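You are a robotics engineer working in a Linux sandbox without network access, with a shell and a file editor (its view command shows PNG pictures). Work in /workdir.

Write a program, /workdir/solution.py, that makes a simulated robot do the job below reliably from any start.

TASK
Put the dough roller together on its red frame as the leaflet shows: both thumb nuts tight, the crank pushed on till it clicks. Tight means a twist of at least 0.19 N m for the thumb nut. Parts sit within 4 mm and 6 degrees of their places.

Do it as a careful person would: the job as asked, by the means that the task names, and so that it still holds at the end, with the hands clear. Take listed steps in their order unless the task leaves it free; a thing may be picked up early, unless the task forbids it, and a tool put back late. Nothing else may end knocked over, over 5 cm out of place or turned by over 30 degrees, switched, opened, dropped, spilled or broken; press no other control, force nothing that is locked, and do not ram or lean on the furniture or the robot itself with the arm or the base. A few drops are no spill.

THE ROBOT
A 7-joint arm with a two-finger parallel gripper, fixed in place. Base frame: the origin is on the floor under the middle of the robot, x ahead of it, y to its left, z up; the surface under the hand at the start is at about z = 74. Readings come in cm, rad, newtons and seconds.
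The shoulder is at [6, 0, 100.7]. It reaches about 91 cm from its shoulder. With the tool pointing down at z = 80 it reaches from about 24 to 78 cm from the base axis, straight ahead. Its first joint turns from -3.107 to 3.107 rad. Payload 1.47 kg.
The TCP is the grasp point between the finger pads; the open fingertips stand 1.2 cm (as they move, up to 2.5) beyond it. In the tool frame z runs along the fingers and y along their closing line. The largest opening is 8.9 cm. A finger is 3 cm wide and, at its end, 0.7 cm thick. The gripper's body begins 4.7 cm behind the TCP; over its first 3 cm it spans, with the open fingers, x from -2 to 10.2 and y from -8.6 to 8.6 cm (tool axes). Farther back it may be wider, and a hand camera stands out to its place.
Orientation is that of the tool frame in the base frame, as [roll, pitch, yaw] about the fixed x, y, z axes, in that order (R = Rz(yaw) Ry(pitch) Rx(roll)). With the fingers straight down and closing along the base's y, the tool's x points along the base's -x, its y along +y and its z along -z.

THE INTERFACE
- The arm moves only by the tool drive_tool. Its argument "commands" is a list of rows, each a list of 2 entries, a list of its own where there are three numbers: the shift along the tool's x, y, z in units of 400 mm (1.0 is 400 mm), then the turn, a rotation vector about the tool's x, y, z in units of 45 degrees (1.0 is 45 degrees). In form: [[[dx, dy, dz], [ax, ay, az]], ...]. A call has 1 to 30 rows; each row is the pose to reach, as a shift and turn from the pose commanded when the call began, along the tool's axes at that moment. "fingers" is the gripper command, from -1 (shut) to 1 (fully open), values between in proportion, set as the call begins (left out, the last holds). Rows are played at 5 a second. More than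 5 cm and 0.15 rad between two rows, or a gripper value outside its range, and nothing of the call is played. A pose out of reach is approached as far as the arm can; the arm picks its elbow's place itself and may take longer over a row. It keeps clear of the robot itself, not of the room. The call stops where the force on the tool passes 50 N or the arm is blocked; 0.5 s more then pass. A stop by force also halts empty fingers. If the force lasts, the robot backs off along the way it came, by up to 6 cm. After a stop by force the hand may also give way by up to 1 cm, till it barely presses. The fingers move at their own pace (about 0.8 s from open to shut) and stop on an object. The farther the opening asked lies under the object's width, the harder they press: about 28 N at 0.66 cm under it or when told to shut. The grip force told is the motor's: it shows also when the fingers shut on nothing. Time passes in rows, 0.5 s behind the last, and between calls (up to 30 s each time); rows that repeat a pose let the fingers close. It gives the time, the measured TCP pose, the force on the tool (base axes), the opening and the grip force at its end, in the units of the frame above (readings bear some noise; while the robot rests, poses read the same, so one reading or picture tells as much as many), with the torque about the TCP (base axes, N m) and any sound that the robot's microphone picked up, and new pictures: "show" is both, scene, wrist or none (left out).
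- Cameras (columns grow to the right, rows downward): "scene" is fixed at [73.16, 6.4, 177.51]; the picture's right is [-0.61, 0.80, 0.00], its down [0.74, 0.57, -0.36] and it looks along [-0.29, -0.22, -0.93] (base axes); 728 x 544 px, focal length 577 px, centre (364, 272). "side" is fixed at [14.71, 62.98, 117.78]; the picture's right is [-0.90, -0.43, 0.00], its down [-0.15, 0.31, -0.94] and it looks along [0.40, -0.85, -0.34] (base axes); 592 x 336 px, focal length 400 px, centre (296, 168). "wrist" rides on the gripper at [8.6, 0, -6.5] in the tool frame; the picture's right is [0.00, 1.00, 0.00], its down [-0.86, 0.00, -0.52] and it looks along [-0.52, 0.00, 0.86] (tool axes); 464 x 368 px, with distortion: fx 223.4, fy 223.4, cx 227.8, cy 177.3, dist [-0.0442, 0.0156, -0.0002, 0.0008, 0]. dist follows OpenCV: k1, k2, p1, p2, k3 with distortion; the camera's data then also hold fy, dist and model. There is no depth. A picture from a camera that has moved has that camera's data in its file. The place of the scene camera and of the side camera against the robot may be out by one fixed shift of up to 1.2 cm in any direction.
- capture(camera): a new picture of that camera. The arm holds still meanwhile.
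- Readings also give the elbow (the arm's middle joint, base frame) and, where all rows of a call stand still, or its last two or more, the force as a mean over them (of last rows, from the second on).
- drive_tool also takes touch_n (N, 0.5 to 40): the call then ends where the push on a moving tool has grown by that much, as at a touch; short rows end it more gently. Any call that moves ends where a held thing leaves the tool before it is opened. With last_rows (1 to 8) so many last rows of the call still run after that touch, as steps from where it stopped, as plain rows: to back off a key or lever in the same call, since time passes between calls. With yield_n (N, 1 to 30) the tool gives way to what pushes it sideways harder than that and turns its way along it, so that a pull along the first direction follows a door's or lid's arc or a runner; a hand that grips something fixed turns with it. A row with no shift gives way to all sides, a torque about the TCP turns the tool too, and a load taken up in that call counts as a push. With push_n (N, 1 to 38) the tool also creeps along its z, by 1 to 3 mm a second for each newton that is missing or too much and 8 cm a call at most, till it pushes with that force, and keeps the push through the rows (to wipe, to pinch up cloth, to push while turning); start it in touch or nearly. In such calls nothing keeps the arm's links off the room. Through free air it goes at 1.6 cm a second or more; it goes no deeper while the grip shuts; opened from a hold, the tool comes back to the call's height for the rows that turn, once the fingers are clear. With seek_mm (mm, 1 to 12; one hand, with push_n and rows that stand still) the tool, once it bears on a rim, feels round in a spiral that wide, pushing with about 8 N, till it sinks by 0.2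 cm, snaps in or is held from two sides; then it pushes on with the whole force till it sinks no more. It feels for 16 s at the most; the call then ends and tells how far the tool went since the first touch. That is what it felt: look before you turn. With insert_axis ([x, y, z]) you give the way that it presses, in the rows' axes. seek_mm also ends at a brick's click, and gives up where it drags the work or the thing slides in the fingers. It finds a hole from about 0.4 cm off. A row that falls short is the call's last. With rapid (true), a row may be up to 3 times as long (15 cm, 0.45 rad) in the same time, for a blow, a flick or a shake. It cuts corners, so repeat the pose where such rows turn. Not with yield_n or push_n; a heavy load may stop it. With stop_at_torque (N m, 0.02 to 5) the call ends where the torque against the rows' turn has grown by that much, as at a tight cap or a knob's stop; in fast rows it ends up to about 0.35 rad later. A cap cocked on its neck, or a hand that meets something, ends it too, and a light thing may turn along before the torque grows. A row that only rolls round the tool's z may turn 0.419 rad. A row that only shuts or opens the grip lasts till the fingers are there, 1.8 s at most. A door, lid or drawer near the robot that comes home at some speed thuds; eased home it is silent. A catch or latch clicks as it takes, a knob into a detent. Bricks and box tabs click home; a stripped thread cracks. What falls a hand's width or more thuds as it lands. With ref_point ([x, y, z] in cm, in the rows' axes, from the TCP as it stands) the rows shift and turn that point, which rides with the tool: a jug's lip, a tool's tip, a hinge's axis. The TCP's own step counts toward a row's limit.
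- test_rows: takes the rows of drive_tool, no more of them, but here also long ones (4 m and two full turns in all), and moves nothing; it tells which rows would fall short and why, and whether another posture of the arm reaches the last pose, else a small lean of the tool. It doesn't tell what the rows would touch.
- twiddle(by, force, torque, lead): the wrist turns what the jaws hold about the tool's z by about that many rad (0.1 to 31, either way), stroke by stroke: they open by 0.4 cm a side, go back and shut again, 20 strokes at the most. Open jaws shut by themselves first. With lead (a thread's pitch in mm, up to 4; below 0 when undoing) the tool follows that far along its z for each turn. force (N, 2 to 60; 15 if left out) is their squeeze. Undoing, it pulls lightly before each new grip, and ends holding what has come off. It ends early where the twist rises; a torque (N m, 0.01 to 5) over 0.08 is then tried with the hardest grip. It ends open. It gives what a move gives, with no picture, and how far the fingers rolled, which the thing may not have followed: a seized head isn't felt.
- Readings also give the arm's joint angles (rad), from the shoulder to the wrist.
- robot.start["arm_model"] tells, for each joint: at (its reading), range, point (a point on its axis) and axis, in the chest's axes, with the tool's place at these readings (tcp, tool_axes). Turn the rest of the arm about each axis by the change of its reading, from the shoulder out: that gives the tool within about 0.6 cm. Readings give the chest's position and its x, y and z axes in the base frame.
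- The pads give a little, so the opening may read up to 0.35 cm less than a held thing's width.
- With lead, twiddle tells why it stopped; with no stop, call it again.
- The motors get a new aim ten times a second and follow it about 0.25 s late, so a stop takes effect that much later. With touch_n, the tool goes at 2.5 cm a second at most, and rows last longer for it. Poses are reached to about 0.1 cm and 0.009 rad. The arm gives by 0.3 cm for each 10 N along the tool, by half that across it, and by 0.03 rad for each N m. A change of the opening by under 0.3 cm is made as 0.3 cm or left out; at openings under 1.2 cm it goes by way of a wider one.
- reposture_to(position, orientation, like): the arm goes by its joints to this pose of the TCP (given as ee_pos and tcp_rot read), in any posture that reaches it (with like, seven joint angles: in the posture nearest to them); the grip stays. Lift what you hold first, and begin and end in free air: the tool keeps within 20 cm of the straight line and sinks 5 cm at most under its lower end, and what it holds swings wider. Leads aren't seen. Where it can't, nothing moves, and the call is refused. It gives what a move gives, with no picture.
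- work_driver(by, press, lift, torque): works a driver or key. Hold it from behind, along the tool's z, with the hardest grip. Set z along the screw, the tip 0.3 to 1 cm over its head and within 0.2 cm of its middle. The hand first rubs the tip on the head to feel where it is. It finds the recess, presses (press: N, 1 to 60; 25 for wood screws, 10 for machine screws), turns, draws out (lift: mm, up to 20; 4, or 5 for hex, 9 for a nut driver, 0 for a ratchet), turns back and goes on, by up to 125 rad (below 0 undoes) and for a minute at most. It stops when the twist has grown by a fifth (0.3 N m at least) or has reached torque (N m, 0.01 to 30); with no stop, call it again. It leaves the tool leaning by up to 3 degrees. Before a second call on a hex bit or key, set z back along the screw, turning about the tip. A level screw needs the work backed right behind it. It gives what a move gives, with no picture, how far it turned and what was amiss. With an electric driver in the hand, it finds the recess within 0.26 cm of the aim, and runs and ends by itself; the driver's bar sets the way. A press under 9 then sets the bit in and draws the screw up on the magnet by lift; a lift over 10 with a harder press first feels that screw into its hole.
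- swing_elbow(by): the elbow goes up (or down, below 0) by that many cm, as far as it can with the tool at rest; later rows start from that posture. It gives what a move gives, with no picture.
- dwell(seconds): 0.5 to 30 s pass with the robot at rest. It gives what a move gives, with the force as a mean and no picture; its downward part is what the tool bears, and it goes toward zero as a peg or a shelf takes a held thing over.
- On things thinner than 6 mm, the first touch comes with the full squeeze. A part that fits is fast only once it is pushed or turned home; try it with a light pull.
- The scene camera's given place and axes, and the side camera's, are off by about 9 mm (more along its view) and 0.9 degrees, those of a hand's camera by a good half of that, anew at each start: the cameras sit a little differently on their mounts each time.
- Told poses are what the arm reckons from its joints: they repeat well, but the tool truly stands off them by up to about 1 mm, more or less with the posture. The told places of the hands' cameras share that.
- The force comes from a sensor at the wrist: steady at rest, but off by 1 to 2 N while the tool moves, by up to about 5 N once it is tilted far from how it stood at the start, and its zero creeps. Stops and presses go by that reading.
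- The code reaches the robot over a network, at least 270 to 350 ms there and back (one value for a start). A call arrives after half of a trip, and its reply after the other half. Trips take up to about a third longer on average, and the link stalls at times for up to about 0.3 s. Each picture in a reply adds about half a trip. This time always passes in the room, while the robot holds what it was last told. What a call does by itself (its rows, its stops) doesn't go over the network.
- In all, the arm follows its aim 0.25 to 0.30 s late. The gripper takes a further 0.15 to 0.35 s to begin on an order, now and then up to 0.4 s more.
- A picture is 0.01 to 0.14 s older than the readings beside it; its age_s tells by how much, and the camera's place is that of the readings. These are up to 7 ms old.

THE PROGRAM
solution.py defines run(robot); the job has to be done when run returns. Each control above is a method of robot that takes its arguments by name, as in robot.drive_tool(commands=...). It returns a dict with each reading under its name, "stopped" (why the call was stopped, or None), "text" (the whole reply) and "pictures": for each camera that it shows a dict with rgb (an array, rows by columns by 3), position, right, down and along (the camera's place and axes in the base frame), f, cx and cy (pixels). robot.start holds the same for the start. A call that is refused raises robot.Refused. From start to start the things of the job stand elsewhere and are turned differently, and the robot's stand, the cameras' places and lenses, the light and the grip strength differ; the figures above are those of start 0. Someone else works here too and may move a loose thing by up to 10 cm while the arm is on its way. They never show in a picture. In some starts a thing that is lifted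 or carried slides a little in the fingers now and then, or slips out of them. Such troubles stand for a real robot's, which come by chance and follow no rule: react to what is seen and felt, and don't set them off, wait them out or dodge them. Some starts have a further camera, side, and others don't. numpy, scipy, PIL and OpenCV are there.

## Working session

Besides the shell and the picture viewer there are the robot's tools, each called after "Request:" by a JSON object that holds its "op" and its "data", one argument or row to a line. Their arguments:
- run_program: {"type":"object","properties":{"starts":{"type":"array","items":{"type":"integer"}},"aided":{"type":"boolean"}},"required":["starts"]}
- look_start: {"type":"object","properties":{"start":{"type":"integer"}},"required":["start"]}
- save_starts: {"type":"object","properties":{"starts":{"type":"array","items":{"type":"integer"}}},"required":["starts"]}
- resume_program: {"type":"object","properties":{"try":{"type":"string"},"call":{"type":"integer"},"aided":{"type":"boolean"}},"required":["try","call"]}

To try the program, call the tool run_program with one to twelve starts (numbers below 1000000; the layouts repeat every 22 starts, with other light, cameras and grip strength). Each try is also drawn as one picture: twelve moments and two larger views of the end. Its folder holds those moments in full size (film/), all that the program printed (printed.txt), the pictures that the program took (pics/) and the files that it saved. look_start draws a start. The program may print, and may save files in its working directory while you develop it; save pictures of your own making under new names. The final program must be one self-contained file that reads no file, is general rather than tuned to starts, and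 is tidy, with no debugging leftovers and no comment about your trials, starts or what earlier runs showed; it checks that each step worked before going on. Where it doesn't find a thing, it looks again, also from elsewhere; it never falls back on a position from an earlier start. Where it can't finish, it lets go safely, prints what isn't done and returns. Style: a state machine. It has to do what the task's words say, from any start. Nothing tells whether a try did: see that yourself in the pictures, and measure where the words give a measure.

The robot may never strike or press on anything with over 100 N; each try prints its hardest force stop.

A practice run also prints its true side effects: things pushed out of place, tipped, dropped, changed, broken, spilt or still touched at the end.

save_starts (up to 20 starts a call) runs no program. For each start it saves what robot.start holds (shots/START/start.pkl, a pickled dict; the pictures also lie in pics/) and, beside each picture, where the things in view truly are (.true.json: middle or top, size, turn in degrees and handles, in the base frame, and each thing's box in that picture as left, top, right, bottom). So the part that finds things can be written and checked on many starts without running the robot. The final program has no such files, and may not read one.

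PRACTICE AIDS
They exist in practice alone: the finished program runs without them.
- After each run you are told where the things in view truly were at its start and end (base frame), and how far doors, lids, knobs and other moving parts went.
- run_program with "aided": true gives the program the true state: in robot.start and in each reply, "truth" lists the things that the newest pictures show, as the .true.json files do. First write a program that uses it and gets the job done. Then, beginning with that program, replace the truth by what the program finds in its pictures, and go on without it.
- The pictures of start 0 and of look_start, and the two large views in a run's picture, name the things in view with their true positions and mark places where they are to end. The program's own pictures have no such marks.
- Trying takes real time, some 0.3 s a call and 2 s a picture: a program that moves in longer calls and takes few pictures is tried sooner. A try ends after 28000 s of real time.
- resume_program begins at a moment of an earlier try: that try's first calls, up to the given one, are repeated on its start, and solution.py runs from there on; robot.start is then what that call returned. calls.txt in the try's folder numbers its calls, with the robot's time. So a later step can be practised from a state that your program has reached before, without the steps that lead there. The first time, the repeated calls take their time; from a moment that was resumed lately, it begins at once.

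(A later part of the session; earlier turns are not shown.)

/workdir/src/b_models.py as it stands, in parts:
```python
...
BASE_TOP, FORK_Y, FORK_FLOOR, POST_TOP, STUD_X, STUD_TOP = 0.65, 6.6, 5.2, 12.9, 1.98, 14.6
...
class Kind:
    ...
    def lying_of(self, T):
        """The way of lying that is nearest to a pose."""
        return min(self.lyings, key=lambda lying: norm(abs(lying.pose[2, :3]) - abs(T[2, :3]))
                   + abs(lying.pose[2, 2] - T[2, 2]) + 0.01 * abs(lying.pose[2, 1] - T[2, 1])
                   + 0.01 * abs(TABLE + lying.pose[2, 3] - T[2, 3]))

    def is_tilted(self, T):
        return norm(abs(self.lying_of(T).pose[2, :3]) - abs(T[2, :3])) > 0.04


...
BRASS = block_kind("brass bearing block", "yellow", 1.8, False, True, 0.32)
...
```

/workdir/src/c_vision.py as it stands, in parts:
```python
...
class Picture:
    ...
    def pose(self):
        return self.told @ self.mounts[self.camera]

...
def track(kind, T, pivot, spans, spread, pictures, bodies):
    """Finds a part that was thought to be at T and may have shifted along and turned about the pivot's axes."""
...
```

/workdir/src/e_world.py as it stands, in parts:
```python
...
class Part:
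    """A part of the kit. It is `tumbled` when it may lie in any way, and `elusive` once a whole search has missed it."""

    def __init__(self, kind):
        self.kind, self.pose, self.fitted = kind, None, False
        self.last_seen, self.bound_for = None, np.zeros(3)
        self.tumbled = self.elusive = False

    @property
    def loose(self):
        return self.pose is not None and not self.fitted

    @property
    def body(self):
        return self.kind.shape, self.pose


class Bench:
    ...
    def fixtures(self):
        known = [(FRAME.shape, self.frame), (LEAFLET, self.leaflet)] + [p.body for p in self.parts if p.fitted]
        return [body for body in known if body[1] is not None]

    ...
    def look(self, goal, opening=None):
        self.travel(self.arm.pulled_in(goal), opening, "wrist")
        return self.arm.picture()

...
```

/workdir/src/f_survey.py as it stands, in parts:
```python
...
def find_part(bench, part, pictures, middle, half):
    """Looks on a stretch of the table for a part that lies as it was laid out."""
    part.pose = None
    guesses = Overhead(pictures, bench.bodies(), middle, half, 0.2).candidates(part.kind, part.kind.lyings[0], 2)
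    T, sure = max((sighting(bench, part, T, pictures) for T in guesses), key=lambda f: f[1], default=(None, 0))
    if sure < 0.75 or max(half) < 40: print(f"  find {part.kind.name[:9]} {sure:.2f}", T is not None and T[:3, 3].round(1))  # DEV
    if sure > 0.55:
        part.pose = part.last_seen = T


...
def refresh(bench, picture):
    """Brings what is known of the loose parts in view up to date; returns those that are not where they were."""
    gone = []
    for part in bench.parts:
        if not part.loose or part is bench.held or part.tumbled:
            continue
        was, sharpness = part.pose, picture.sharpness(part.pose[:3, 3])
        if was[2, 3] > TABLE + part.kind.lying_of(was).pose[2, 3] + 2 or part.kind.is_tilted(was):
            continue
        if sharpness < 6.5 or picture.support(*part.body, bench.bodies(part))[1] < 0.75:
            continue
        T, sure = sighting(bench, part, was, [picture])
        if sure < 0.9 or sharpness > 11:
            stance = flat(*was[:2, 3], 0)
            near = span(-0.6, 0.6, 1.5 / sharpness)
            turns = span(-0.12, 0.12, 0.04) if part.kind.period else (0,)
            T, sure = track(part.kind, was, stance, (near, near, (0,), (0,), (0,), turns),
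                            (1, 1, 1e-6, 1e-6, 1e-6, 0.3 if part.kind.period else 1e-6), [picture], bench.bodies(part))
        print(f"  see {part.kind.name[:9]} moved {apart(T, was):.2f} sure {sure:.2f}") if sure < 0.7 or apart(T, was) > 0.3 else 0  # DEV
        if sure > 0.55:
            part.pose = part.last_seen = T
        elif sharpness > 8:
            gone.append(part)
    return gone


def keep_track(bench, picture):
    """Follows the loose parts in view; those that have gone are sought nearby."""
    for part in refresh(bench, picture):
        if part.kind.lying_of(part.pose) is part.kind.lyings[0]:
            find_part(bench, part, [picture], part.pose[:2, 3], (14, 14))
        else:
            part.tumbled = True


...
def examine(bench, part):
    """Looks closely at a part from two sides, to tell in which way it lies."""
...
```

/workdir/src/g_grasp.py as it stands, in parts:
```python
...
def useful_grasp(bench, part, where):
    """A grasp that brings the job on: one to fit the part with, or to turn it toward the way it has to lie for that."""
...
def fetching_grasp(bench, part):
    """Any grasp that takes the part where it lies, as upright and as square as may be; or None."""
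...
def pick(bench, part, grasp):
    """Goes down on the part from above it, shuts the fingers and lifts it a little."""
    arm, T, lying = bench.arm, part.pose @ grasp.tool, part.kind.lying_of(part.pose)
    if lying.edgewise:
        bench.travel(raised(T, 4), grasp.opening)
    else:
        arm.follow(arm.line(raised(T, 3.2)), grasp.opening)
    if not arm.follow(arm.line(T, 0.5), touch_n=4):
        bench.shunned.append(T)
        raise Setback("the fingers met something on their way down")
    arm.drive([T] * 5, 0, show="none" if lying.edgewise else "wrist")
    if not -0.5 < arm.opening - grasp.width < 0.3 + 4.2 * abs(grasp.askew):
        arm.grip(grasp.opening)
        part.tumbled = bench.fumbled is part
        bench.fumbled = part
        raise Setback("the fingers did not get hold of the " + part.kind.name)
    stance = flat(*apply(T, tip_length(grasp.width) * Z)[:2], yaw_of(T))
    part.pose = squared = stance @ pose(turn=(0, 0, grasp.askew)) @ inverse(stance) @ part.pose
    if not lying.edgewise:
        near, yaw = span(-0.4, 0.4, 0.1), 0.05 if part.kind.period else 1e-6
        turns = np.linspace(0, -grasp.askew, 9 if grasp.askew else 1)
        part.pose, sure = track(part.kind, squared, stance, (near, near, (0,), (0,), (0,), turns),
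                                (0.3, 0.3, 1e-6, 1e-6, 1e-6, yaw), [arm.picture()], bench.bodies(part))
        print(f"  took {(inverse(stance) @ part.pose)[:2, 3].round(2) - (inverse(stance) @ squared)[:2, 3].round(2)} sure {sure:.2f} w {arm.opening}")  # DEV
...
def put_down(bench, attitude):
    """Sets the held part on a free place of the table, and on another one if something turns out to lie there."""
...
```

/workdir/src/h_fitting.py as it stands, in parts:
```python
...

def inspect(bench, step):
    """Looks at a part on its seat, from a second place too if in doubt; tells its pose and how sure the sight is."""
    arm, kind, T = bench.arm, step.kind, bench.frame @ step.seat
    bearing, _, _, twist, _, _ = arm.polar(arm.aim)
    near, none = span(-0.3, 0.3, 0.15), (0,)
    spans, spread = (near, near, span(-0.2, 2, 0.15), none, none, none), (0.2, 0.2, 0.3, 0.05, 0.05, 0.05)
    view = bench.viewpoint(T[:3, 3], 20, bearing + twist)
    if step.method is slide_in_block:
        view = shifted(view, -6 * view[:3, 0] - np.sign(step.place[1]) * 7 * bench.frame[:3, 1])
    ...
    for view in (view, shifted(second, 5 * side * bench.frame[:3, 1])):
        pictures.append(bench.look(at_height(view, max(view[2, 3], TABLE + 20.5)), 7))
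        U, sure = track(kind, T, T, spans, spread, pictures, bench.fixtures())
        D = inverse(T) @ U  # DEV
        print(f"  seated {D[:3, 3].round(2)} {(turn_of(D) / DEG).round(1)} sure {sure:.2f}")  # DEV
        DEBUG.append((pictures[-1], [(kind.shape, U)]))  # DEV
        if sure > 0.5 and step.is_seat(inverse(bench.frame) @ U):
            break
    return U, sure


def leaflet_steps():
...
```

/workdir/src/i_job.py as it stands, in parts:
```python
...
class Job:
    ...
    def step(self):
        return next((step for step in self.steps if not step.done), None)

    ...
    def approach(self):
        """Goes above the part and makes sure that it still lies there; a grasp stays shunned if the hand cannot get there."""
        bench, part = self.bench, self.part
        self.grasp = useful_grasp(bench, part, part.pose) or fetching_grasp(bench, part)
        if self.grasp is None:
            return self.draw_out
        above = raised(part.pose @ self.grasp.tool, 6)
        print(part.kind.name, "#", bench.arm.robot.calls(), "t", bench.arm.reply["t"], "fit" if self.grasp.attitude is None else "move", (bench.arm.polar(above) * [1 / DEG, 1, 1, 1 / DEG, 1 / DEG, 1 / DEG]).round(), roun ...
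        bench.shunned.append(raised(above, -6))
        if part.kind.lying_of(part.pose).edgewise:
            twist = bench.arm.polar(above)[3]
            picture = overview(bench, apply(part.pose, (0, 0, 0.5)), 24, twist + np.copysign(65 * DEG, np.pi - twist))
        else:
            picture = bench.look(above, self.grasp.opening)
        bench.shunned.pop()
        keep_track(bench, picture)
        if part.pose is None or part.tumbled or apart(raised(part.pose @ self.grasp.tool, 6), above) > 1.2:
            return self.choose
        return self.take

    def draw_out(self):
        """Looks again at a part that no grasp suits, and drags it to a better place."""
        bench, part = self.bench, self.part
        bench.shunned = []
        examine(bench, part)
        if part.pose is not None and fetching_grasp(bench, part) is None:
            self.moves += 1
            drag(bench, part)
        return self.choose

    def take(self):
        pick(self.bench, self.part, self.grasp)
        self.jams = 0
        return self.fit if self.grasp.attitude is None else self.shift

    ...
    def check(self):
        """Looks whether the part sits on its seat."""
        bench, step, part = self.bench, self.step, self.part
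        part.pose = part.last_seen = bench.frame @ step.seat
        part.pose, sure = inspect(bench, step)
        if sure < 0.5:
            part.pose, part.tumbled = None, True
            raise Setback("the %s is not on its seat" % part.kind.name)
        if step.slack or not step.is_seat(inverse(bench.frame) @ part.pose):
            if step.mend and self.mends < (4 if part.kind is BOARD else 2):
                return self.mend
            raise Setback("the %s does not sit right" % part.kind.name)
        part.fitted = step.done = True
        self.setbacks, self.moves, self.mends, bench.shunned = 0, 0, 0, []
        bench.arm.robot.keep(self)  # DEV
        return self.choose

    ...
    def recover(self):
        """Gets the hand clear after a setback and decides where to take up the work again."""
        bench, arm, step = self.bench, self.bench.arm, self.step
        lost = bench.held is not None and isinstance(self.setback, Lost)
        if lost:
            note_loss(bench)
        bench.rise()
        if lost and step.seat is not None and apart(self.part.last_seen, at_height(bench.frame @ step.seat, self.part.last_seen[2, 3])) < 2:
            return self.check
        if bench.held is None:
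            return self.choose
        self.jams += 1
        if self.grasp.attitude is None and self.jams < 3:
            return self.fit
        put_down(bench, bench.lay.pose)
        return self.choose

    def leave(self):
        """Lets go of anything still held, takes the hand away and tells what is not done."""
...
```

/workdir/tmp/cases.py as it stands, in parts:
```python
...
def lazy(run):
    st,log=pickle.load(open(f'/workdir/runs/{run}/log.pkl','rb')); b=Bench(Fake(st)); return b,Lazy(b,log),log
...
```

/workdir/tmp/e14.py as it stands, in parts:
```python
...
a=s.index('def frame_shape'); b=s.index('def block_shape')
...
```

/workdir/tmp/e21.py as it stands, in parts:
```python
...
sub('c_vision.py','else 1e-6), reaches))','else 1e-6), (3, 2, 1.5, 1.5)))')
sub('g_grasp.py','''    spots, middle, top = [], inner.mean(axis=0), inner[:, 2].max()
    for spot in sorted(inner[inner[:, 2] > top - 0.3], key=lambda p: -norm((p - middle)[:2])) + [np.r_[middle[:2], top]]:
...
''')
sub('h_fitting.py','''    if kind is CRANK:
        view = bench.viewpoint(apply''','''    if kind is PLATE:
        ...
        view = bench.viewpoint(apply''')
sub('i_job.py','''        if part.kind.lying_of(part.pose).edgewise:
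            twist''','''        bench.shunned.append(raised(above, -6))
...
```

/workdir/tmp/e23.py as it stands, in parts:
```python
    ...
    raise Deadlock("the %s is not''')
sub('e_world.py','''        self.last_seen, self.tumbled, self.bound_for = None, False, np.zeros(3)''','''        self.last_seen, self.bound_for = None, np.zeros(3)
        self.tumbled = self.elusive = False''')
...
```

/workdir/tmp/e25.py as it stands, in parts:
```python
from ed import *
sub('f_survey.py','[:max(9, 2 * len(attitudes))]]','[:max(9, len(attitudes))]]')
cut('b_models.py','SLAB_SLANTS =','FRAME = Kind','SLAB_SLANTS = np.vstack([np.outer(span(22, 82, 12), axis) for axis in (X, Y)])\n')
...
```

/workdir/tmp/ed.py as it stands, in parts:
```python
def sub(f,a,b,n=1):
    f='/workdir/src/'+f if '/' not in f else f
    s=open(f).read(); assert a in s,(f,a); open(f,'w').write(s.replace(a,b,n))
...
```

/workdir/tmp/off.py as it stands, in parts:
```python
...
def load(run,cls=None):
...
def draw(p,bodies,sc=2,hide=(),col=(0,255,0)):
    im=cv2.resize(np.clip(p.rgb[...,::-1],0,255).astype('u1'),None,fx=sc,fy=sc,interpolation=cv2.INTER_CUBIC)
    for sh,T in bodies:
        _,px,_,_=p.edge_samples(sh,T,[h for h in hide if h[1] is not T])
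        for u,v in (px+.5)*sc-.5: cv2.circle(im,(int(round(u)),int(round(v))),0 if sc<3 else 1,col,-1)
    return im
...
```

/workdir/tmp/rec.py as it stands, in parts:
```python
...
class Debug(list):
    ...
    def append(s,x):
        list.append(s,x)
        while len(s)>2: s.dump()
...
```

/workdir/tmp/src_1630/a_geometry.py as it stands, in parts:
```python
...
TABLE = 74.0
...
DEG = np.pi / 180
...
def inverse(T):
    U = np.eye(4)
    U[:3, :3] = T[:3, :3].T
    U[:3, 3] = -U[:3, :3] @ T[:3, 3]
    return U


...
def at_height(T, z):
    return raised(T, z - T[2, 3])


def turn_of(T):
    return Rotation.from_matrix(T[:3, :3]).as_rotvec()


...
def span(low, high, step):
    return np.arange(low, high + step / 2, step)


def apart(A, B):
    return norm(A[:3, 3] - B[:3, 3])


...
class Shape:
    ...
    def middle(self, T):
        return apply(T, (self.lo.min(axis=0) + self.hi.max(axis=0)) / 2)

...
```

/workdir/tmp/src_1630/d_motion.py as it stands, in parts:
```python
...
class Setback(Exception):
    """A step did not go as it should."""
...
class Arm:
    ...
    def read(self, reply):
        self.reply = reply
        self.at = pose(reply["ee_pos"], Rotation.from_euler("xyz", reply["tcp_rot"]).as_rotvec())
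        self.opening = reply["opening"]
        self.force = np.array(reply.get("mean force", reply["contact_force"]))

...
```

```bash
cd /workdir; ls runs/025_start77/film | head -20; python3 - <<'E'
import pickle,numpy as np
log=pickle.load(open('runs/025_start77/log.pkl','rb'))
print(type(log),len(log))
for i,l in enumerate(log):
    if 120<i<150:
        for t in l[2].get('truth',[]):
            if 'long' in t['name']: print(i,t['centre'],t['yaw'],t['tilt'])
E
```

```text
00_0s.png
01_62s.png
02_101s.png
03_136s.png
04_202s.png
05_258s.png
06_362s.png
07_473s.png
08_680s.png
09_821s.png
10_1036s.png
11_1133s.png
<class 'tuple'> 2
```

```bash
cd /workdir; python3 - <<'E'
import glob,re,collections
C=collections.Counter()
for f in sorted(glob.glob('runs/0*_start*/out.txt')+glob.glob('runs/0*_start*/printed.txt')):
    L=open(f).read().splitlines()
    cur=None
    for i,l in enumerate(L):
        m=re.match(r'([a-z\- ]+) # (\d+) t',l)
        if m: cur=m.group(1)
        if 'has left the fingers' in l and not any(x.startswith('DROP') for x in L[max(0,i-3):i]):
            C[cur]+=1; print(f[5:17],cur,[x.strip() for x in L[i+1:i+2] if 'lost at' in x])
print(C)
E
```

```text
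013_start0/o feed board []
013_start0/o feed board []
013_start0/p None []
013_start0/p None []
013_start2/o feed board []
013_start2/o feed board []
013_start2/p None []
013_start2/p None []
014_start0/o feed board ['lost at [15.3 11.9 18.6] # 61']
014_start0/p None []
014_start2/o feed board ['lost at [-15.5 -14.5   3.9] # 48']
014_start2/p None []
015_start2/o feed board []
015_start2/o feed board []
015_start2/p None []
015_start2/p None []
017_start38/ feed board ['lost at [-14.7  11.9   9.1] # 60']
017_start38/ None []
017_start41/ feed board ['lost at [14.8  7.5  4. ] # 51']
017_start41/ feed board ['lost at [-16.4 -23.3   9.2] # 116']
017_start41/ feed board ['lost at [-17.3 -33.1   8.8] # 126']
017_start41/ feed board ['lost at [-21.6 -28.2   8.1] # 136']
017_start41/ None []
018_start38/ brass bearing block ['lost at [-12.4  13.3   4. ] # 19']
018_start38/ thumb nut ['lost at [ -3.1 -17.4  12.9] # 236']
018_start38/ None []
018_start41/ top block ['lost at [  8.  -13.5   2.9] # 97']
018_start41/ feed board ['lost at [ 7.3 -0.1 11.1] # 199']
018_start41/ None []
019_start45/ feed board ['lost at [ 3.8 28.7  8. ] # 149']
019_start45/ None []
019_start46/ feed board ['lost at [-7.4 -0.1 13.8] # 134']
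019_start46/ None []
019_start47/ top block ['lost at [-10.  -21.3  10.4] # 100']
019_start47/ feed board ['lost at [ 8.5  1.6 22.1] # 144']
019_start47/ None []
019_start50/ top block ['lost at [-0.  -6.6 16. ] # 130']
019_start50/ feed board ['lost at [ -2.  -20.8   9.2] # 256']
019_start50/ None []
019_start51/ spacer block ['lost at [13.6  3.2  6.3] # 72']
019_start51/ None []
021_start54/ feed board ['lost at [ -2.3 -28.5   4.6] # 91']
021_start55/ feed board ['lost at [-17.1  -6.8  14.3] # 297']
021_start55/ feed board ['lost at [-13.1  -0.2  15.8] # 319']
021_start55/ thumb nut ['lost at [15.   7.2  5. ] # 471']
021_start56/ brass bearing block ['lost at [-15.1  14.3  10.5] # 12']
021_start56/ crank ['lost at [  1.3 -18.1   5.1] # 403']
022_start61/ None []
022_start61/ None []
022_start61/ None []
022_start61/ None []
023_start67/ feed board ['lost at [-19.1 -26.1   9.2] # 192']
023_start67/ top plate ['lost at [ 5.2 25.1  8.5] # 275']
024_start69/ spacer block ['lost at [-16.9   5.    6.3] # 67']
024_start69/ None []
024_start72/ top plate ['lost at [13.6  2.1 11.4] # 184']
024_start73/ feed board ['lost at [  7.9 -13.3   9.3] # 155']
024_start73/ None []
024_start74/ spacer block ['lost at [  1.2 -19.8   6.4] # 62']
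024_start74/ top block ['lost at [ -9.3 -18.8   4.2] # 117']
024_start74/ None []
025_start76/ spacer block ['lost at [ 0.   6.7 16.1] # 97']
025_start83/ feed board ['lost at [-21.9 -23.3   9.3] # 479']
025_start83/ thumb nut ['lost at [-14.   -0.3   5.1] # 527']
Counter({'feed board': 24, None: 24, 'top block': 4, 'spacer block': 4, 'thumb nut': 3, 'brass bearing block': 2, 'top plate': 2, 'crank': 1})
```

View /workdir/runs/025_start77/film/08_680s.png

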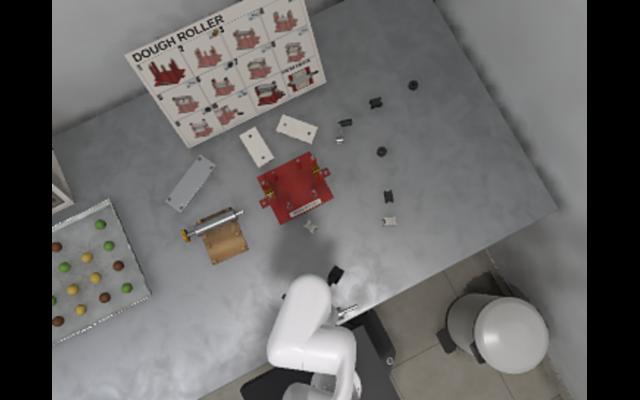

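```bash
cd /workdir; cat tmp/rec.py tmp/dm.py tmp/ed.py tmp/final.py tmp/build.sh tmp/d3.py; cat tmp/cases.py | head -60; ls runs/025_start79/pics | head -30
```

```text
# ---- development only
import pickle, time, traceback
class Watchdog(Exception): pass
LIMIT=[620,2900]
class Recorder:
    def __init__(s, robot):
        s._r=robot; s.start=robot.start; s.Refused=robot.Refused; s.log=[]; s.t0=time.time(); s.alarm()
    def __getattr__(s, name):
        def call(**kw):
            if len(s.log)>=LIMIT[0] or time.time()-s.t0>LIMIT[1]: raise Watchdog('limit')
            t=time.time(); r=getattr(s._r,name)(**kw); s.log.append((name,kw,r,time.time()-t))
            if VERBOSE:
                o={k:v for k,v in kw.items() if k!='commands'}
                extra={k:v for k,v in r.items() if k not in ('stopped','text','t','ee_pos','tcp_rot','contact_force','torque','opening','grasp_force','joint angles','elbow',"joints allow a turn about the tool's z of",'chest position','chest axes','pictures','truth','taken','mean force') and not k.startswith('stopped in')}
                print(f"  #{len(s.log)+BASE}",name[:5],len(kw.get('commands',[])),o,'->',r.get('t'),r.get('ee_pos'),'F',r.get('contact_force'),'w',r.get('opening'),(r.get('stopped') or '')[:70],extra or '')
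            return r
        return call
    def alarm(s):
        import signal
        def ring(*a): raise Watchdog('alarm')
        try: signal.signal(signal.SIGALRM,ring); signal.alarm(LIMIT[1]+60)
        except Exception as e: print('no alarm',e)
    def calls(s): return BASE+sum(l[0]!='capture' for l in s.log)
    def keep(s,job):
        b=job.bench
        pickle.dump(dict(call=s.calls(),frame=b.frame,leaflet=b.leaflet,rest=b.rest,mounts=b.arm.mounts,aim=b.arm.aim,shoulder=b.arm.shoulder,
            parts=[(p.pose,p.fitted,p.last_seen,p.tumbled) for p in b.parts],steps=[(t.done,t.seat,None) for t in job.steps]),open(f'state{sum(t.done for t in job.steps):02d}_{s.calls()}.pkl','wb'))
    def save(s):
        pickle.dump((s.start,s.log),open('log.pkl','wb')); print('real',round(time.time()-s.t0),'in calls',round(sum(l[3] for l in s.log)))
VERBOSE=True; BASE=0
class Debug(list):
    n=0
    def append(s,x):
        list.append(s,x)
        while len(s)>2: s.dump()
    def extend(s,xs):
        for x in xs: s.append(x)
    def dump(s):
        p,bodies=s.pop(0); sc=2; im=cv2.resize((255*(np.clip(p.rgb[...,::-1],0,255)/255)**.75).astype('u1'),None,fx=sc,fy=sc,interpolation=cv2.INTER_CUBIC)
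        for k,(sh,T) in enumerate(bodies):
            _,px,_,_=p.edge_samples(sh,T,[b for b in bodies if b[1] is not T])
            for u,v in (px+.5)*sc-.5: cv2.circle(im,(int(round(u)),int(round(v))),0 if k else 1,(255,255,0) if k else (0,255,0),-1)
        cv2.imwrite(f'dbg{s.n:03d}.jpg',im); s.n+=1
DEBUG=Debug()
def dump_debug():
    import resource
    while DEBUG: DEBUG.dump()
    print('MB',resource.getrusage(0).ru_maxrss//1000)
def restore(job,path):
    global BASE
    d=pickle.load(open(path,'rb')); b=job.bench; BASE=d['call']
    b.frame,b.leaflet,b.rest=d['frame'],d['leaflet'],d['rest']; b.arm.mounts.update(d['mounts']); b.arm.aim=d['aim']; b.arm.shoulder=d['shoulder']
    for p,v in zip(b.parts,d['parts']): p.pose,p.fitted,p.last_seen,p.tumbled=v
    for t,(done,seat,k) in zip(job.steps,d['steps']): t.done,t.seat=done,seat
import sys,cv2,numpy as np
run=sys.argv[1]; ids=sys.argv[2:]
ims=[]
for i in ids:
    im=cv2.imread(f'/workdir/runs/{run}/dbg{int(i):03d}.jpg'); 
    if len(ids)>4: im=cv2.resize(im,None,fx=.6,fy=.6,interpolation=cv2.INTER_AREA)
    elif len(ids)>2: im=cv2.resize(im,None,fx=.8,fy=.8,interpolation=cv2.INTER_AREA)
    cv2.putText(im,i,(5,20),0,.7,(0,255,255),2); ims.append(im)
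c=3 if len(ids)>4 else 2
while len(ims)%c: ims.append(0*ims[0])
cv2.imwrite('/workdir/tmp/m.jpg',np.vstack([np.hstack(ims[k:k+c]) for k in range(0,len(ims),c)]))
def sub(f,a,b,n=1):
    f='/workdir/src/'+f if '/' not in f else f
    s=open(f).read(); assert a in s,(f,a); open(f,'w').write(s.replace(a,b,n))
def cut(f,a,b,new):
    f='/workdir/src/'+f if '/' not in f else f
    s=open(f).read(); i=s.index(a); j=s.index(b,i+1) if b else len(s); open(f,'w').write(s[:i]+new+s[j:])
import glob,re
parts=[]
for f in sorted(glob.glob('/workdir/src/*.py')):
    parts.append(''.join(l for l in open(f) if not l.rstrip().endswith('# DEV')).strip('\n'))
parts.append('def run(robot):\n    job = Job(robot)\n    job.run(job.survey)')
s='\n\n\n'.join(parts)+'\n'
assert 'DEBUG' not in s and 'DEV' not in s
compile(s,'solution.py','exec')
open('/workdir/solution.py','w').write(s)
print(len(s.splitlines()),'lines')
#!/bin/bash
# usage: build.sh devrun.py
cd /workdir
(for f in src/*.py; do cat $f; echo; echo; done; cat tmp/rec.py $1) > solution.py
python3 -c "import ast;ast.parse(open('solution.py').read())"
VERBOSE=False
def prepare(job): return job.survey
def run(robot):
    import sys
    robot=Recorder(robot); np.set_printoptions(suppress=True)
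    out=sys.stdout; sys.stdout=open('out.txt','w',buffering=1)
    try:
        job=Job(robot); job.run(prepare(job))
    except Exception:
        traceback.print_exc(file=sys.stdout); traceback.print_exc(limit=-1,file=out)
    finally:
        sys.stdout=out
        print('done',sum(s.done for s in job.steps),'setbacks',[l.strip()[9:50] for l in open('out.txt') if l.startswith('setback')])
        robot.save(); dump_debug()
from t33 import *
import os,re
KINDS={k.name:k for k in (BRASS,SPACER,TOP_BLOCK,LONG_ROLLER,SHORT_ROLLER,BOARD,PLATE,NUT,CRANK)}
class Lazy(dict):
    def __init__(s,b,log): s.b,s.log,s.keys_=b,log,[i+1 for i,l in enumerate(log) if 'wrist' in l[2].get('pictures',{})]
    def __missing__(s,k):
        if len(s)>12: s.clear()
        s.b.arm.read(next(l[2] for l in s.log[k-1::-1] if 'ee_pos' in l[2])); p=s[k]=s.b.arm.picture('wrist',s.log[k-1][2]); p.call=k; return p
def lazy(run):
    st,log=pickle.load(open(f'/workdir/runs/{run}/log.pkl','rb')); b=Bench(Fake(st)); return b,Lazy(b,log),log
def meet(p,q):
    a,u,c,v=p.pose[:3,3],p.pose[:3,2],q.pose[:3,3],q.pose[:3,2]
    (s,t),*_=np.linalg.lstsq(np.c_[u,-v],c-a,rcond=None); return (a+s*u+c+t*v)/2,norm(a+s*u-c-t*v),s
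def build(run):
    b,W,log=lazy(run)
    states=sorted((pickle.load(open(f,'rb')) for f in glob.glob(f'/workdir/runs/{run}/state*')),key=lambda d:d['call'])
    if not states: return []
    b.arm.mounts.update(states[0]['mounts']); out=[]; ks=W.keys_
    ncall=np.cumsum([l[0]!='capture' for l in log])
    for i,j in zip(ks,ks[1:]):
        op=[log[k-1][2].get('opening',0)>8.5 for k in (i,j)]
        if i<8 or not op[1] or 'truth' not in log[j-1][2]: continue
        if op[0]:
            P,miss,s=meet(W[i],W[j])
            if j-i>3 or miss>1.5 or not 10<s<42 or P[2]<TABLE-1: continue
        else:
            i=j; T=W[j].pose; s=(TABLE-T[2,3])/T[2,2]; P=T[:3,3]+s*T[:3,2]
            if abs(s-29.5)>1.5: continue
        d=([d for d in states if d['call']<=ncall[i-1]] or [None])[-1]; first=d is None; d=d or states[0]
        tr=log[i-1][2]['truth']+log[j-1][2]['truth']; tr=list({(t['name'],tuple(np.round(t['centre']))):t for t in tr if t['name'] in KINDS}.values())
        kinds=[p.kind for p in b.parts]; parts=[]; left=list(tr)
        for k,v in zip(kinds,d['parts']):
            T=v[0]; m=None if T is None else next((t for t in left if t['name']==k.name and norm(k.shape.middle(T)-t['centre'])<1.3),None)
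            if m: left.remove(m)
            parts.append([T,v[1] and not (first and not m),bool(m)])
        for t in left:
            k=KINDS[t['name']]; c=np.array(t['centre']); dist=norm((c-P)[:2])
            if dist>22: continue
            free=[n for n,(kk,v) in enumerate(zip(kinds,parts)) if kk is k and not v[1] and not v[2]]
            if not free: continue
            close=s<0.6*norm(k.shape.hi.max(0)-k.shape.lo.min(0))+15.5 or abs(s-30)>3.5
            if close and dist>9: continue
            ps=[[None if (not v[2] and not v[1] and (kk is k or v[0] is None or any(p.holds(p.project(v[0][:3,3]),40) and not p.hidden(v[0][None,:3,3],[])[0] for p in (W[i],W[j])))) else v[0],v[1]] for kk,v in zip(kinds,parts)]
            out.append(dict(run=run,calls=(i,j),P=P,close=close,truth=t,n=free[0],parts=ps,frame=d['frame'],leaflet=d['leaflet'],rest=d['rest'],mounts=d['mounts']))
    return out
CACHE={}
def stage(c):
    if c['run'] not in CACHE:
        CACHE.clear(); CACHE[c['run']]=lazy(c['run'])[:2]
    b,W=CACHE[c['run']]; b.frame,b.leaflet,b.rest=c['frame'],c['leaflet'],c['rest']; b.arm.mounts.update(c['mounts'])
    for p,v in zip(b.parts,c['parts']): p.pose,p.fitted=v
    return b,b.parts[c['n']],[W[k] for k in sorted(set(c['calls']))]
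if __name__=='__main__':
    runs=[r for r in sorted(os.listdir('/workdir/runs')) if r[:3] in ('017','021','023')]
    cs=sum(map(build,runs),[]); keep=[]; seen={}
    for c in cs:
        key=(c['run'],c['truth']['name'],tuple(np.round(c['truth']['centre'])),c['close'],len(set(c['calls']))); seen[key]=seen.get(key,0)+1
        if seen[key]<=2: keep.append(c)
    pickle.dump(keep,open('cases.pkl','wb')); print(len(cs),len(keep),sum(c['close'] for c in keep))
    from collections import Counter; print(Counter((c['truth']['name'],c['close']) for c in keep))
000_scene.json
000_scene.png
000_side.json
000_side.png
000_wrist.json
000_wrist.png
002_wrist.json
002_wrist.png
003_wrist.json
003_wrist.png
005_wrist.json
005_wrist.png
006_wrist.json
006_wrist.png
008_wrist.json
008_wrist.png
010_wrist.json
010_wrist.png
011_wrist.json
011_wrist.png
015_wrist.json
015_wrist.png
024_wrist.json
024_wrist.png
026_wrist.json
026_wrist.png
028_wrist.json
028_wrist.png
029_wrist.json
029_wrist.png
```

```bash
cd /workdir; python3 tmp/dm.py 025_start79 7 8 9 10
```

```text
(no output)
```

View /workdir/tmp/m.jpg

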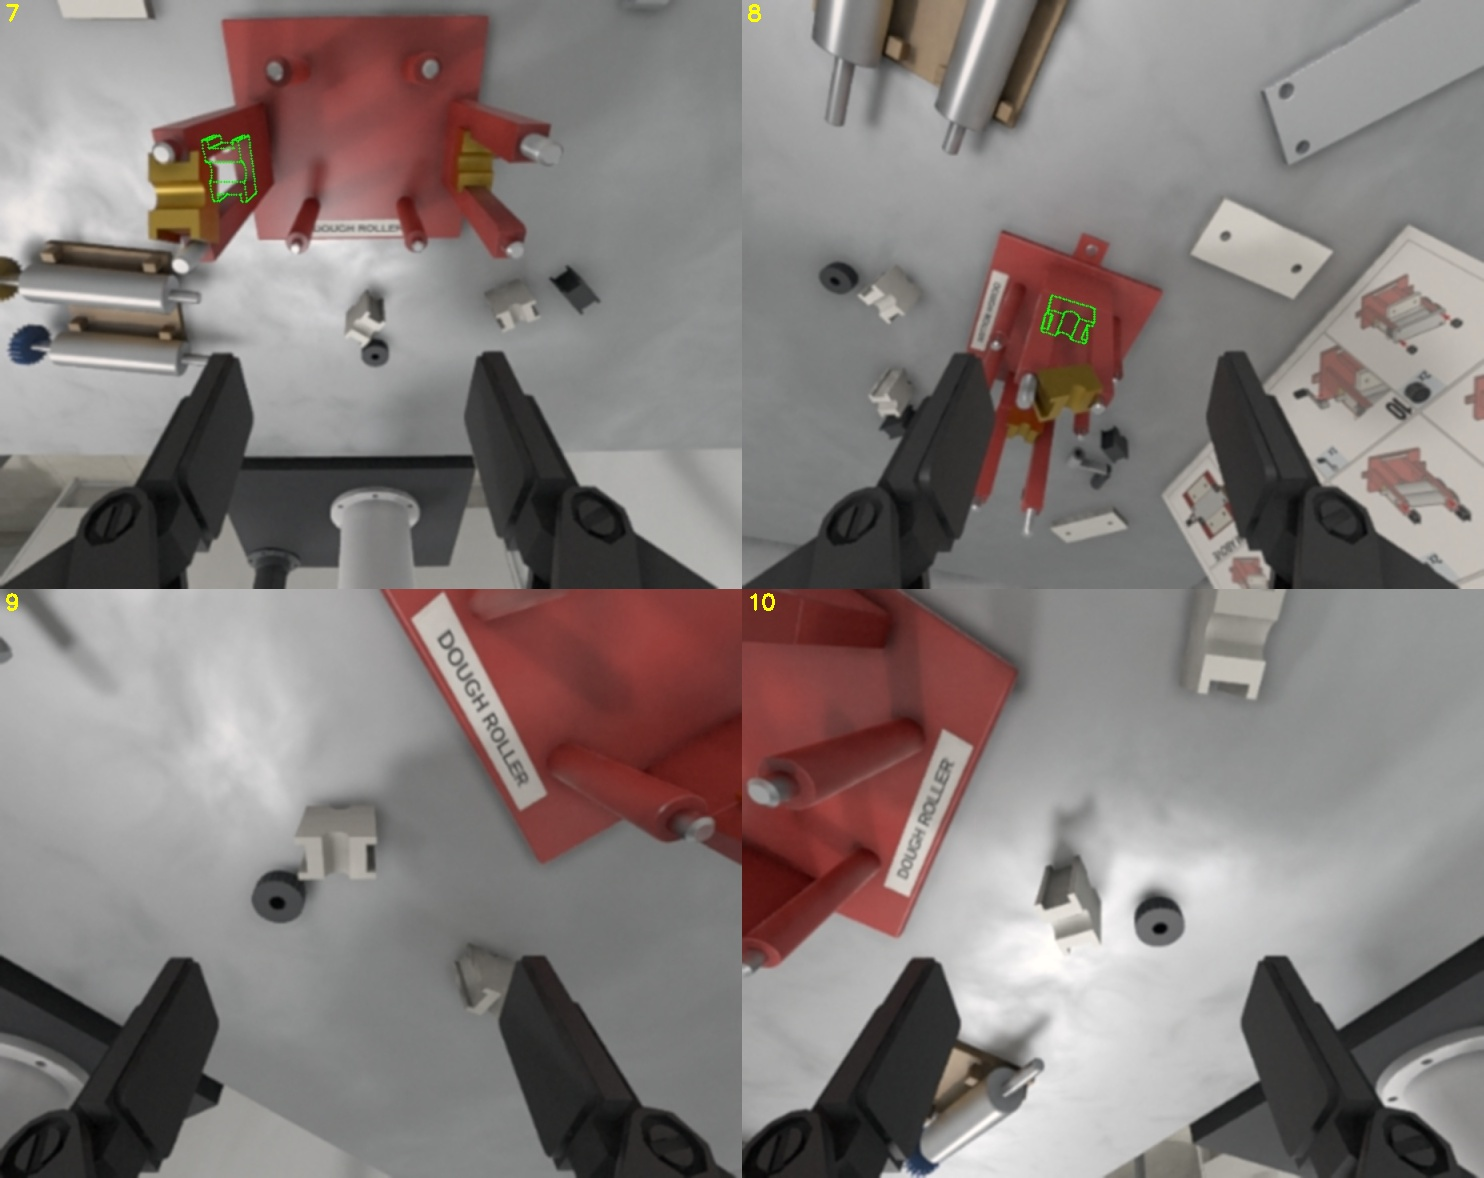

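```bash
cd /workdir; cp -r src tmp/src_1810; cat > tmp/e30.py <<'E'
from ed import *
# doubts about a loose part
sub('e_world.py','''    """A part of the kit. It is `tumbled` when it may lie in any way, and `elusive` once a whole search has missed it."""

    def __init__(self, kind):
        self.kind, self.pose, self.fitted = kind, None, False
''','''    """A part of the kit.

    It is `tumbled` when it may lie in any way, and `elusive` once a whole search has missed it.
    `doubts` counts the passing views that did not bear out its pose.
    """

    def __init__(self, kind):
        self.kind, self.pose, self.fitted, self.doubts = kind, None, False, 0
''')
sub('f_survey.py','''        if not part.loose or part is bench.held or part.tumbled:
''','''        if not part.loose or part is bench.held or part.tumbled or part.doubts > 2:
''')
sub('f_survey.py','''        if sure > 0.55:
            part.pose = part.last_seen = T
        elif sharpness > 8:''','''        if sure > (0.4 if part.doubts and apart(T, was) < 0.15 else 0.55):
            part.pose = part.last_seen = T
        elif sharpness > 8:''')
sub('f_survey.py','''    """Follows the loose parts in view; those that have gone are sought nearby."""
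    for part in refresh(bench, picture):
        if part.kind.lying_of(part.pose) is part.kind.lyings[0]:
''','''    """Follows the loose parts in view; those that have gone are sought nearby, or marked for a close look."""
    for part in refresh(bench, picture):
        part.doubts += 1
        if part.doubts == 1 and part.kind.lying_of(part.pose) is part.kind.lyings[0]:
''')
sub('g_grasp.py','''    arm, T, lying = bench.arm, part.pose @ grasp.tool, part.kind.lying_of(part.pose)
    if lying.edgewise:''','''    arm, T, lying = bench.arm, part.pose @ grasp.tool, part.kind.lying_of(part.pose)
    unsure, part.doubts = bench.fumbled is part or part.kind.is_tilted(part.pose), 0
    if lying.edgewise:''')
sub('g_grasp.py','''        bench.shunned.append(T)
        raise Setback("the fingers met''','''        bench.shunned.append(T)
        part.tumbled, bench.fumbled = unsure, part
        raise Setback("the fingers met''')
sub('g_grasp.py','''        part.tumbled = bench.fumbled is part
        bench.fumbled = part
''','''        part.tumbled, bench.fumbled = unsure, part
''')
sub('i_job.py','''        if self.grasp is None:
            return self.draw_out''','''        if self.grasp is None or len(bench.shunned) > 2:
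            return self.draw_out''')
sub('i_job.py','''        bench.shunned = []
        examine(bench, part)
        if part.pose is not None and fetching_grasp(bench, part) is None:''','''        balked, bench.shunned = len(bench.shunned) > 2, []
        examine(bench, part)
        if part.pose is not None and (balked or fetching_grasp(bench, part) is None):''')
sub('i_job.py','''        self.jams = 0
        return self.fit if''','''        self.jams, self.bench.shunned = 0, []
        return self.fit if''')
sub('i_job.py','''        if sure < 0.5:
            part.pose, part.tumbled = None, True
''','''        part.tumbled = sure < 0.5
        if part.tumbled:
            part.pose = None
''')
sub('i_job.py','''        put_down(bench, bench.lay.pose)
        return self.choose
''','''        put_down(bench, bench.lay.pose)
        self.part.tumbled = True
        return self.choose
''')
sub('h_fitting.py','''def inspect(bench, step):''','''def caught_in_fork(bench, step, pictures):
    """The likeliest pose of a block that has stuck in the mouth of its fork, and how sure the sight is."""
    kind, near, none = step.kind, span(-0.6, 0.6, 0.2), (0,)
    mouth = at_height(bench.frame @ step.seat, TABLE + POST_TOP + 0.5)
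    spans = (near, near[1::2], span(-2, 2, 0.2), none, span(-0.2, 0.2, 0.1), none)
    return max((track(kind, mouth @ pose(turn=tilt * Y) @ pose(-kind.anchor), mouth, spans, (0.3, 0.3, 0.3, 0.15, 0.15, 0.15),
                      pictures, bench.fixtures()) for tilt in span(-0.9, 0.9, 0.45)), key=lambda f: f[1])


def inspect(bench, step):''')
sub('h_fitting.py','''            break
    return U, sure
''','''            break
    return caught_in_fork(bench, step, pictures) if sure < 0.5 and step.method is slide_in_block else (U, sure)
''')
E
cd tmp; python3 e30.py; cat t33.py | head -30; cat off.py | head -40; ls ../runs/025_start79/state*
```

```text
from t17 import *
def state(run,n):
    b,pics,log=load(run); d=pickle.load(open(sorted(glob.glob(f'/workdir/runs/{run}/state{n:02d}*'))[0],'rb'))
    b.frame,b.leaflet,b.rest=d['frame'],d['leaflet'],d['rest']; b.arm.mounts.update(d['mounts'])
    for p,v in zip(b.parts,d['parts']): p.pose,p.fitted,p.last_seen,p.tumbled=v
    return b,{p.call:p for p in pics if p.camera=='wrist'},log
if __name__=='__main__':
    b,W,log=state('018_start41',9); part=next(p for p in b.parts if p.kind is BOARD and not p.fitted); b.arm.robot.calls=lambda:0
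    t=time.time(); find_part(b,part,[W[205]],(68,-13),(24,24),True); print(time.time()-t)
    t=time.time(); find_part(b,part,[W[205],W[206],W[207]],(68,-13),(24,24),True); print(time.time()-t,part.pose)
    for f in (lambda:useful_grasp(b,part,part.pose),lambda:fetching_grasp(b,part)):
        t=time.time(); g=f(); print(time.time()-t,g and (pol(b,part.pose@g.tool),g.opening,g.askew,(inverse(b.frame)@part.pose@g.tool)[:3,3]))
    class Stop(Exception): pass
    def stop(*a): raise Stop()
    b.travel=stop
    t=time.time()
    try: rake(b,part)
    except Stop: print(time.time()-t)
    b,st=setup(19); b.travel=stop; b.arm.robot.calls=lambda:0; part=max([p for p in b.parts if p.kind is BOARD],key=lambda p:b.arm.polar(p.pose)[1]); t=time.time()
    try: rake(b,part)
    except Stop: print(time.time()-t,(inverse(b.frame)@part.pose)[:3,3])
import sys,glob,pickle,time
sys.path.insert(0,'/workdir/tmp')
exec(''.join(open(f).read()+'\n\n' for f in sorted(glob.glob('/workdir/src/*.py'))))
from lay import truth
from mont import mont
np.set_printoptions(precision=3,suppress=True,linewidth=150)
class Fake:
    def __init__(s,start): s.start=start
def load(run,cls=None):
    st,log=pickle.load(open(f'/workdir/runs/{run}/log.pkl','rb'))
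    b=(cls or Bench)(Fake(st)); arm=b.arm
    pics=[]
    for c in ('scene','wrist'):
        if c in st['pictures']: p=arm.picture(c); p.call=0; pics.append(p)
    for i,(n,kw,r,_) in enumerate(log):
        if 'ee_pos' in r: arm.read(r)
        for c in r.get('pictures',{}):
            p=arm.picture(c,r); p.call=i+1; pics.append(p)
    return b,pics,log
def draw(p,bodies,sc=2,hide=(),col=(0,255,0)):
    im=cv2.resize(np.clip(p.rgb[...,::-1],0,255).astype('u1'),None,fx=sc,fy=sc,interpolation=cv2.INTER_CUBIC)
    for sh,T in bodies:
        _,px,_,_=p.edge_samples(sh,T,[h for h in hide if h[1] is not T])
        for u,v in (px+.5)*sc-.5: cv2.circle(im,(int(round(u)),int(round(v))),0 if sc<3 else 1,col,-1)
    return im
def crop(im,p,pt,half,sc):
    u,v=((p.project(np.array(pt))+.5)*sc).astype(int); h=int(half*sc)
    im=np.pad(im,((2*h,2*h),(2*h,2*h),(0,0))); u=np.clip(u,-h,im.shape[1]-3*h)+2*h; v=np.clip(v,-h,im.shape[0]-3*h)+2*h
    return im[v-h:v+h,u-h:u+h].copy()
DEBUG=[]
def prep(run,cls=None):
    b,pics,log=load(run,cls)
    W=[p for p in pics if p.camera=='wrist'][1:]
    c=spot_frame(pics[:2]); measure_frame(b,c,W[:4]); b.leaflet=find_leaflet(b,W[:4])
    return b,{p.call:p for p in W},log
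../runs/025_start79/state01_32.pkl
../runs/025_start79/state10_116.pkl
../runs/025_start79/state11_142.pkl
```

```bash
cd /workdir/tmp; cat > t50.py <<'E'
from cases import *
def st(run,n):
    b,W,log=lazy(run); f=sorted(glob.glob(f'/workdir/runs/{run}/state{n:02d}*'))[0]; d=pickle.load(open(f,'rb'))
    b.frame,b.leaflet,b.rest=d['frame'],d['leaflet'],d['rest']; b.arm.mounts.update(d['mounts'])
    for p,v in zip(b.parts,d['parts']): p.pose,p.fitted,p.last_seen,p.tumbled=v
    return b,W,log,d
if __name__=='__main__':
    b,W,log,d=st('025_start79',1); ks=[k for k in W.keys_ if 38<k<48]; print(ks)
    steps=leaflet_steps(); pics=[W[k] for k in ks[:2]]
    ims=[]
    for n in (1,4,7,0,3,6):
        s=steps[n]; s.seat=pose(s.place); t=time.time(); U,sure=caught_in_fork(b,s,pics); D=inverse(b.frame)@U
        print(s.kind.name,s.place,s.kind.shape.middle(D).round(2),(turn_of(D)/DEG).round(),round(sure,2),round(time.time()-t,1))
        if n==1:
            ims=[draw(p,[(s.kind.shape,U)]) for p in pics]
            part=next(p for p in b.parts if p.kind is BRASS and not p.fitted); part.pose=U
            g=useful_grasp(b,part,U); print(g and (g.attitude is None,g.opening,pol(b,U@g.tool)))
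    cv2.imwrite('m.jpg',np.hstack(ims))
E
python3 t50.py
```

```text
[43, 44, 46, 47]
brass bearing block [0.  6.6 5.2] [ 0.02  6.6  13.07] [ 0. 29. -0.] 1.44 1.4
(True, np.float64(3.4), [52, 171, -29, 5])
spacer block [0.  6.6 7. ] [ 0.63  7.04 14.45] [  4. -61.  -1.] 0.29 1.3
top block [ 0.   6.6 10.5] [-0.13  6.61 12.83] [ 1. 30. -0.] 0.21 1.1
brass bearing block [ 0.  -6.6  5.2] [-0.69 -7.13 11.46] [ 4.  5. -7.] 0.09 1.0
spacer block [ 0.  -6.6  7. ] [-0.71 -6.63 11.38] [ 5. -6. -4.] 0.23 1.6
top block [ 0.  -6.6 10.5] [-0.57 -7.09 11.59] [-2.  7. -1.] 0.07 1.3
```

```bash
cd /workdir; python3 tmp/final.py; cat > tmp/lint.py <<'E'
import ast,re,collections
s=open('/workdir/solution.py').read(); t=ast.parse(s)
for i,l in enumerate(s.splitlines(),1):
    if len(l)>120: print(i,len(l),l.strip()[:60])
loads=collections.Counter(n.id for n in ast.walk(t) if isinstance(n,ast.Name) and isinstance(n.ctx,ast.Load))
attrs=collections.Counter(n.attr for n in ast.walk(t) if isinstance(n,ast.Attribute) and isinstance(n.ctx,ast.Load))
for n in t.body:
    names=[]
    if isinstance(n,(ast.FunctionDef,ast.ClassDef)): names=[n.name]
    elif isinstance(n,ast.Assign): names=[x.id for g in n.targets for x in ast.walk(g) if isinstance(x,ast.Name)]
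    elif isinstance(n,(ast.Import,ast.ImportFrom)): names=[a.asname or a.name for a in n.names]
    for x in names:
        if not loads[x]: print('unused global',x)
    if isinstance(n,ast.ClassDef):
        for m in n.body:
            if isinstance(m,ast.FunctionDef) and not m.name.startswith('__') and not attrs[m.name]: print('unused method',m.name)
for n in ast.walk(t):
    if isinstance(n,ast.Attribute) and isinstance(n.ctx,ast.Store) and not attrs[n.attr]: print('unused attr',n.attr)
    if isinstance(n,ast.FunctionDef):
        L={x.id for x in ast.walk(n) if isinstance(x,ast.Name) and isinstance(x.ctx,ast.Load)}
        S={x.id for x in ast.walk(n) if isinstance(x,ast.Name) and isinstance(x.ctx,ast.Store)}|{a.arg for a in n.args.args}
        u=S-L-{'_','self'}
        if u: print('unused local',n.name,u)
        G={x.name for x in t.body if isinstance(x,(ast.FunctionDef,ast.ClassDef))}
        if S&G: print('shadow',n.name,S&G)
E
python3 tmp/lint.py
```

```text
2165 lines
1015 123 """The best few rows of places to pass so that a load is not
1016 121 a, b, hub = (complex(*apply(inverse(self.frame), p)[:2]) for
1023 126 near = [ramp(np.hypot(np.maximum(abs(arc.real) - 7, 0), np.m
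1043 128 yield [a, np.r_[a[:2], max(z, a[2]), a[3:]], *passes, *(np.r
1063 124 if self.headroom(T, opening, load) < floor or self.clearance
1136 121 key=lambda T: sum(p.tint_at("white", apply(T, LABEL), [(FRAM
1160 122 return slid(T, fit([(p, LEAFLET, lambda x: slid(T, x), bench
1167 123 levels = [(bench.frame, BASE_TOP), (bench.rest, 0.8)] + [(be
1361 122 places = [apply(bench.frame, (x, y, 0)) for x, y in ((-16, -
1368 122 for twists, least in (((180,), 0.3), ((105, 255), 0.18))[:2 
1369 124 views += [overview(bench, place, 30 - attempt / 2, (twist + 
1397 130 views = [bench.look(bench.viewpoint(np.r_[near, TABLE + 7], 
1452 122 NUT: all_round((0, 0, 0.4), 2.6), CRANK: [Pinch((side * CRAN
1598 122 found.append((max(abs(radius - 54), 10) - room(shift, 5) - r
1649 121 arm.follow(arm.line(raised(start, 0.5), 0.3) + arm.line(rais
1799 124 T, sure = track(BOARD, was, pads, spans, (0.3, 1e-6, 0.3, 1e
1957 126 return max((track(kind, mouth @ pose(turn=tilt * Y) @ pose(-
1976 123 spans, spread = (near, near, span(0, 2, 0.5), tilts[2:5], ti
1981 129 spans, spread = (none, span(-1.2, 0.3, 0.3), none, none, spa
2053 121 self.part = min(parts, key=lambda p: (not p.tumbled, p.pose 
2065 126 """Goes above the part and makes sure that it still lies the
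2140 140 if lost and step.seat is not None and apart(self.part.last_s
unused global ndimage
unused global run
unused local pick {'sure'}
unused local measure_hold {'sure'}
unused local feel_in {'goal'}
shadow solid {'span'}
shadow box {'span'}
shadow rod {'span'}
unused local recover {'arm'}
unused attr force
```

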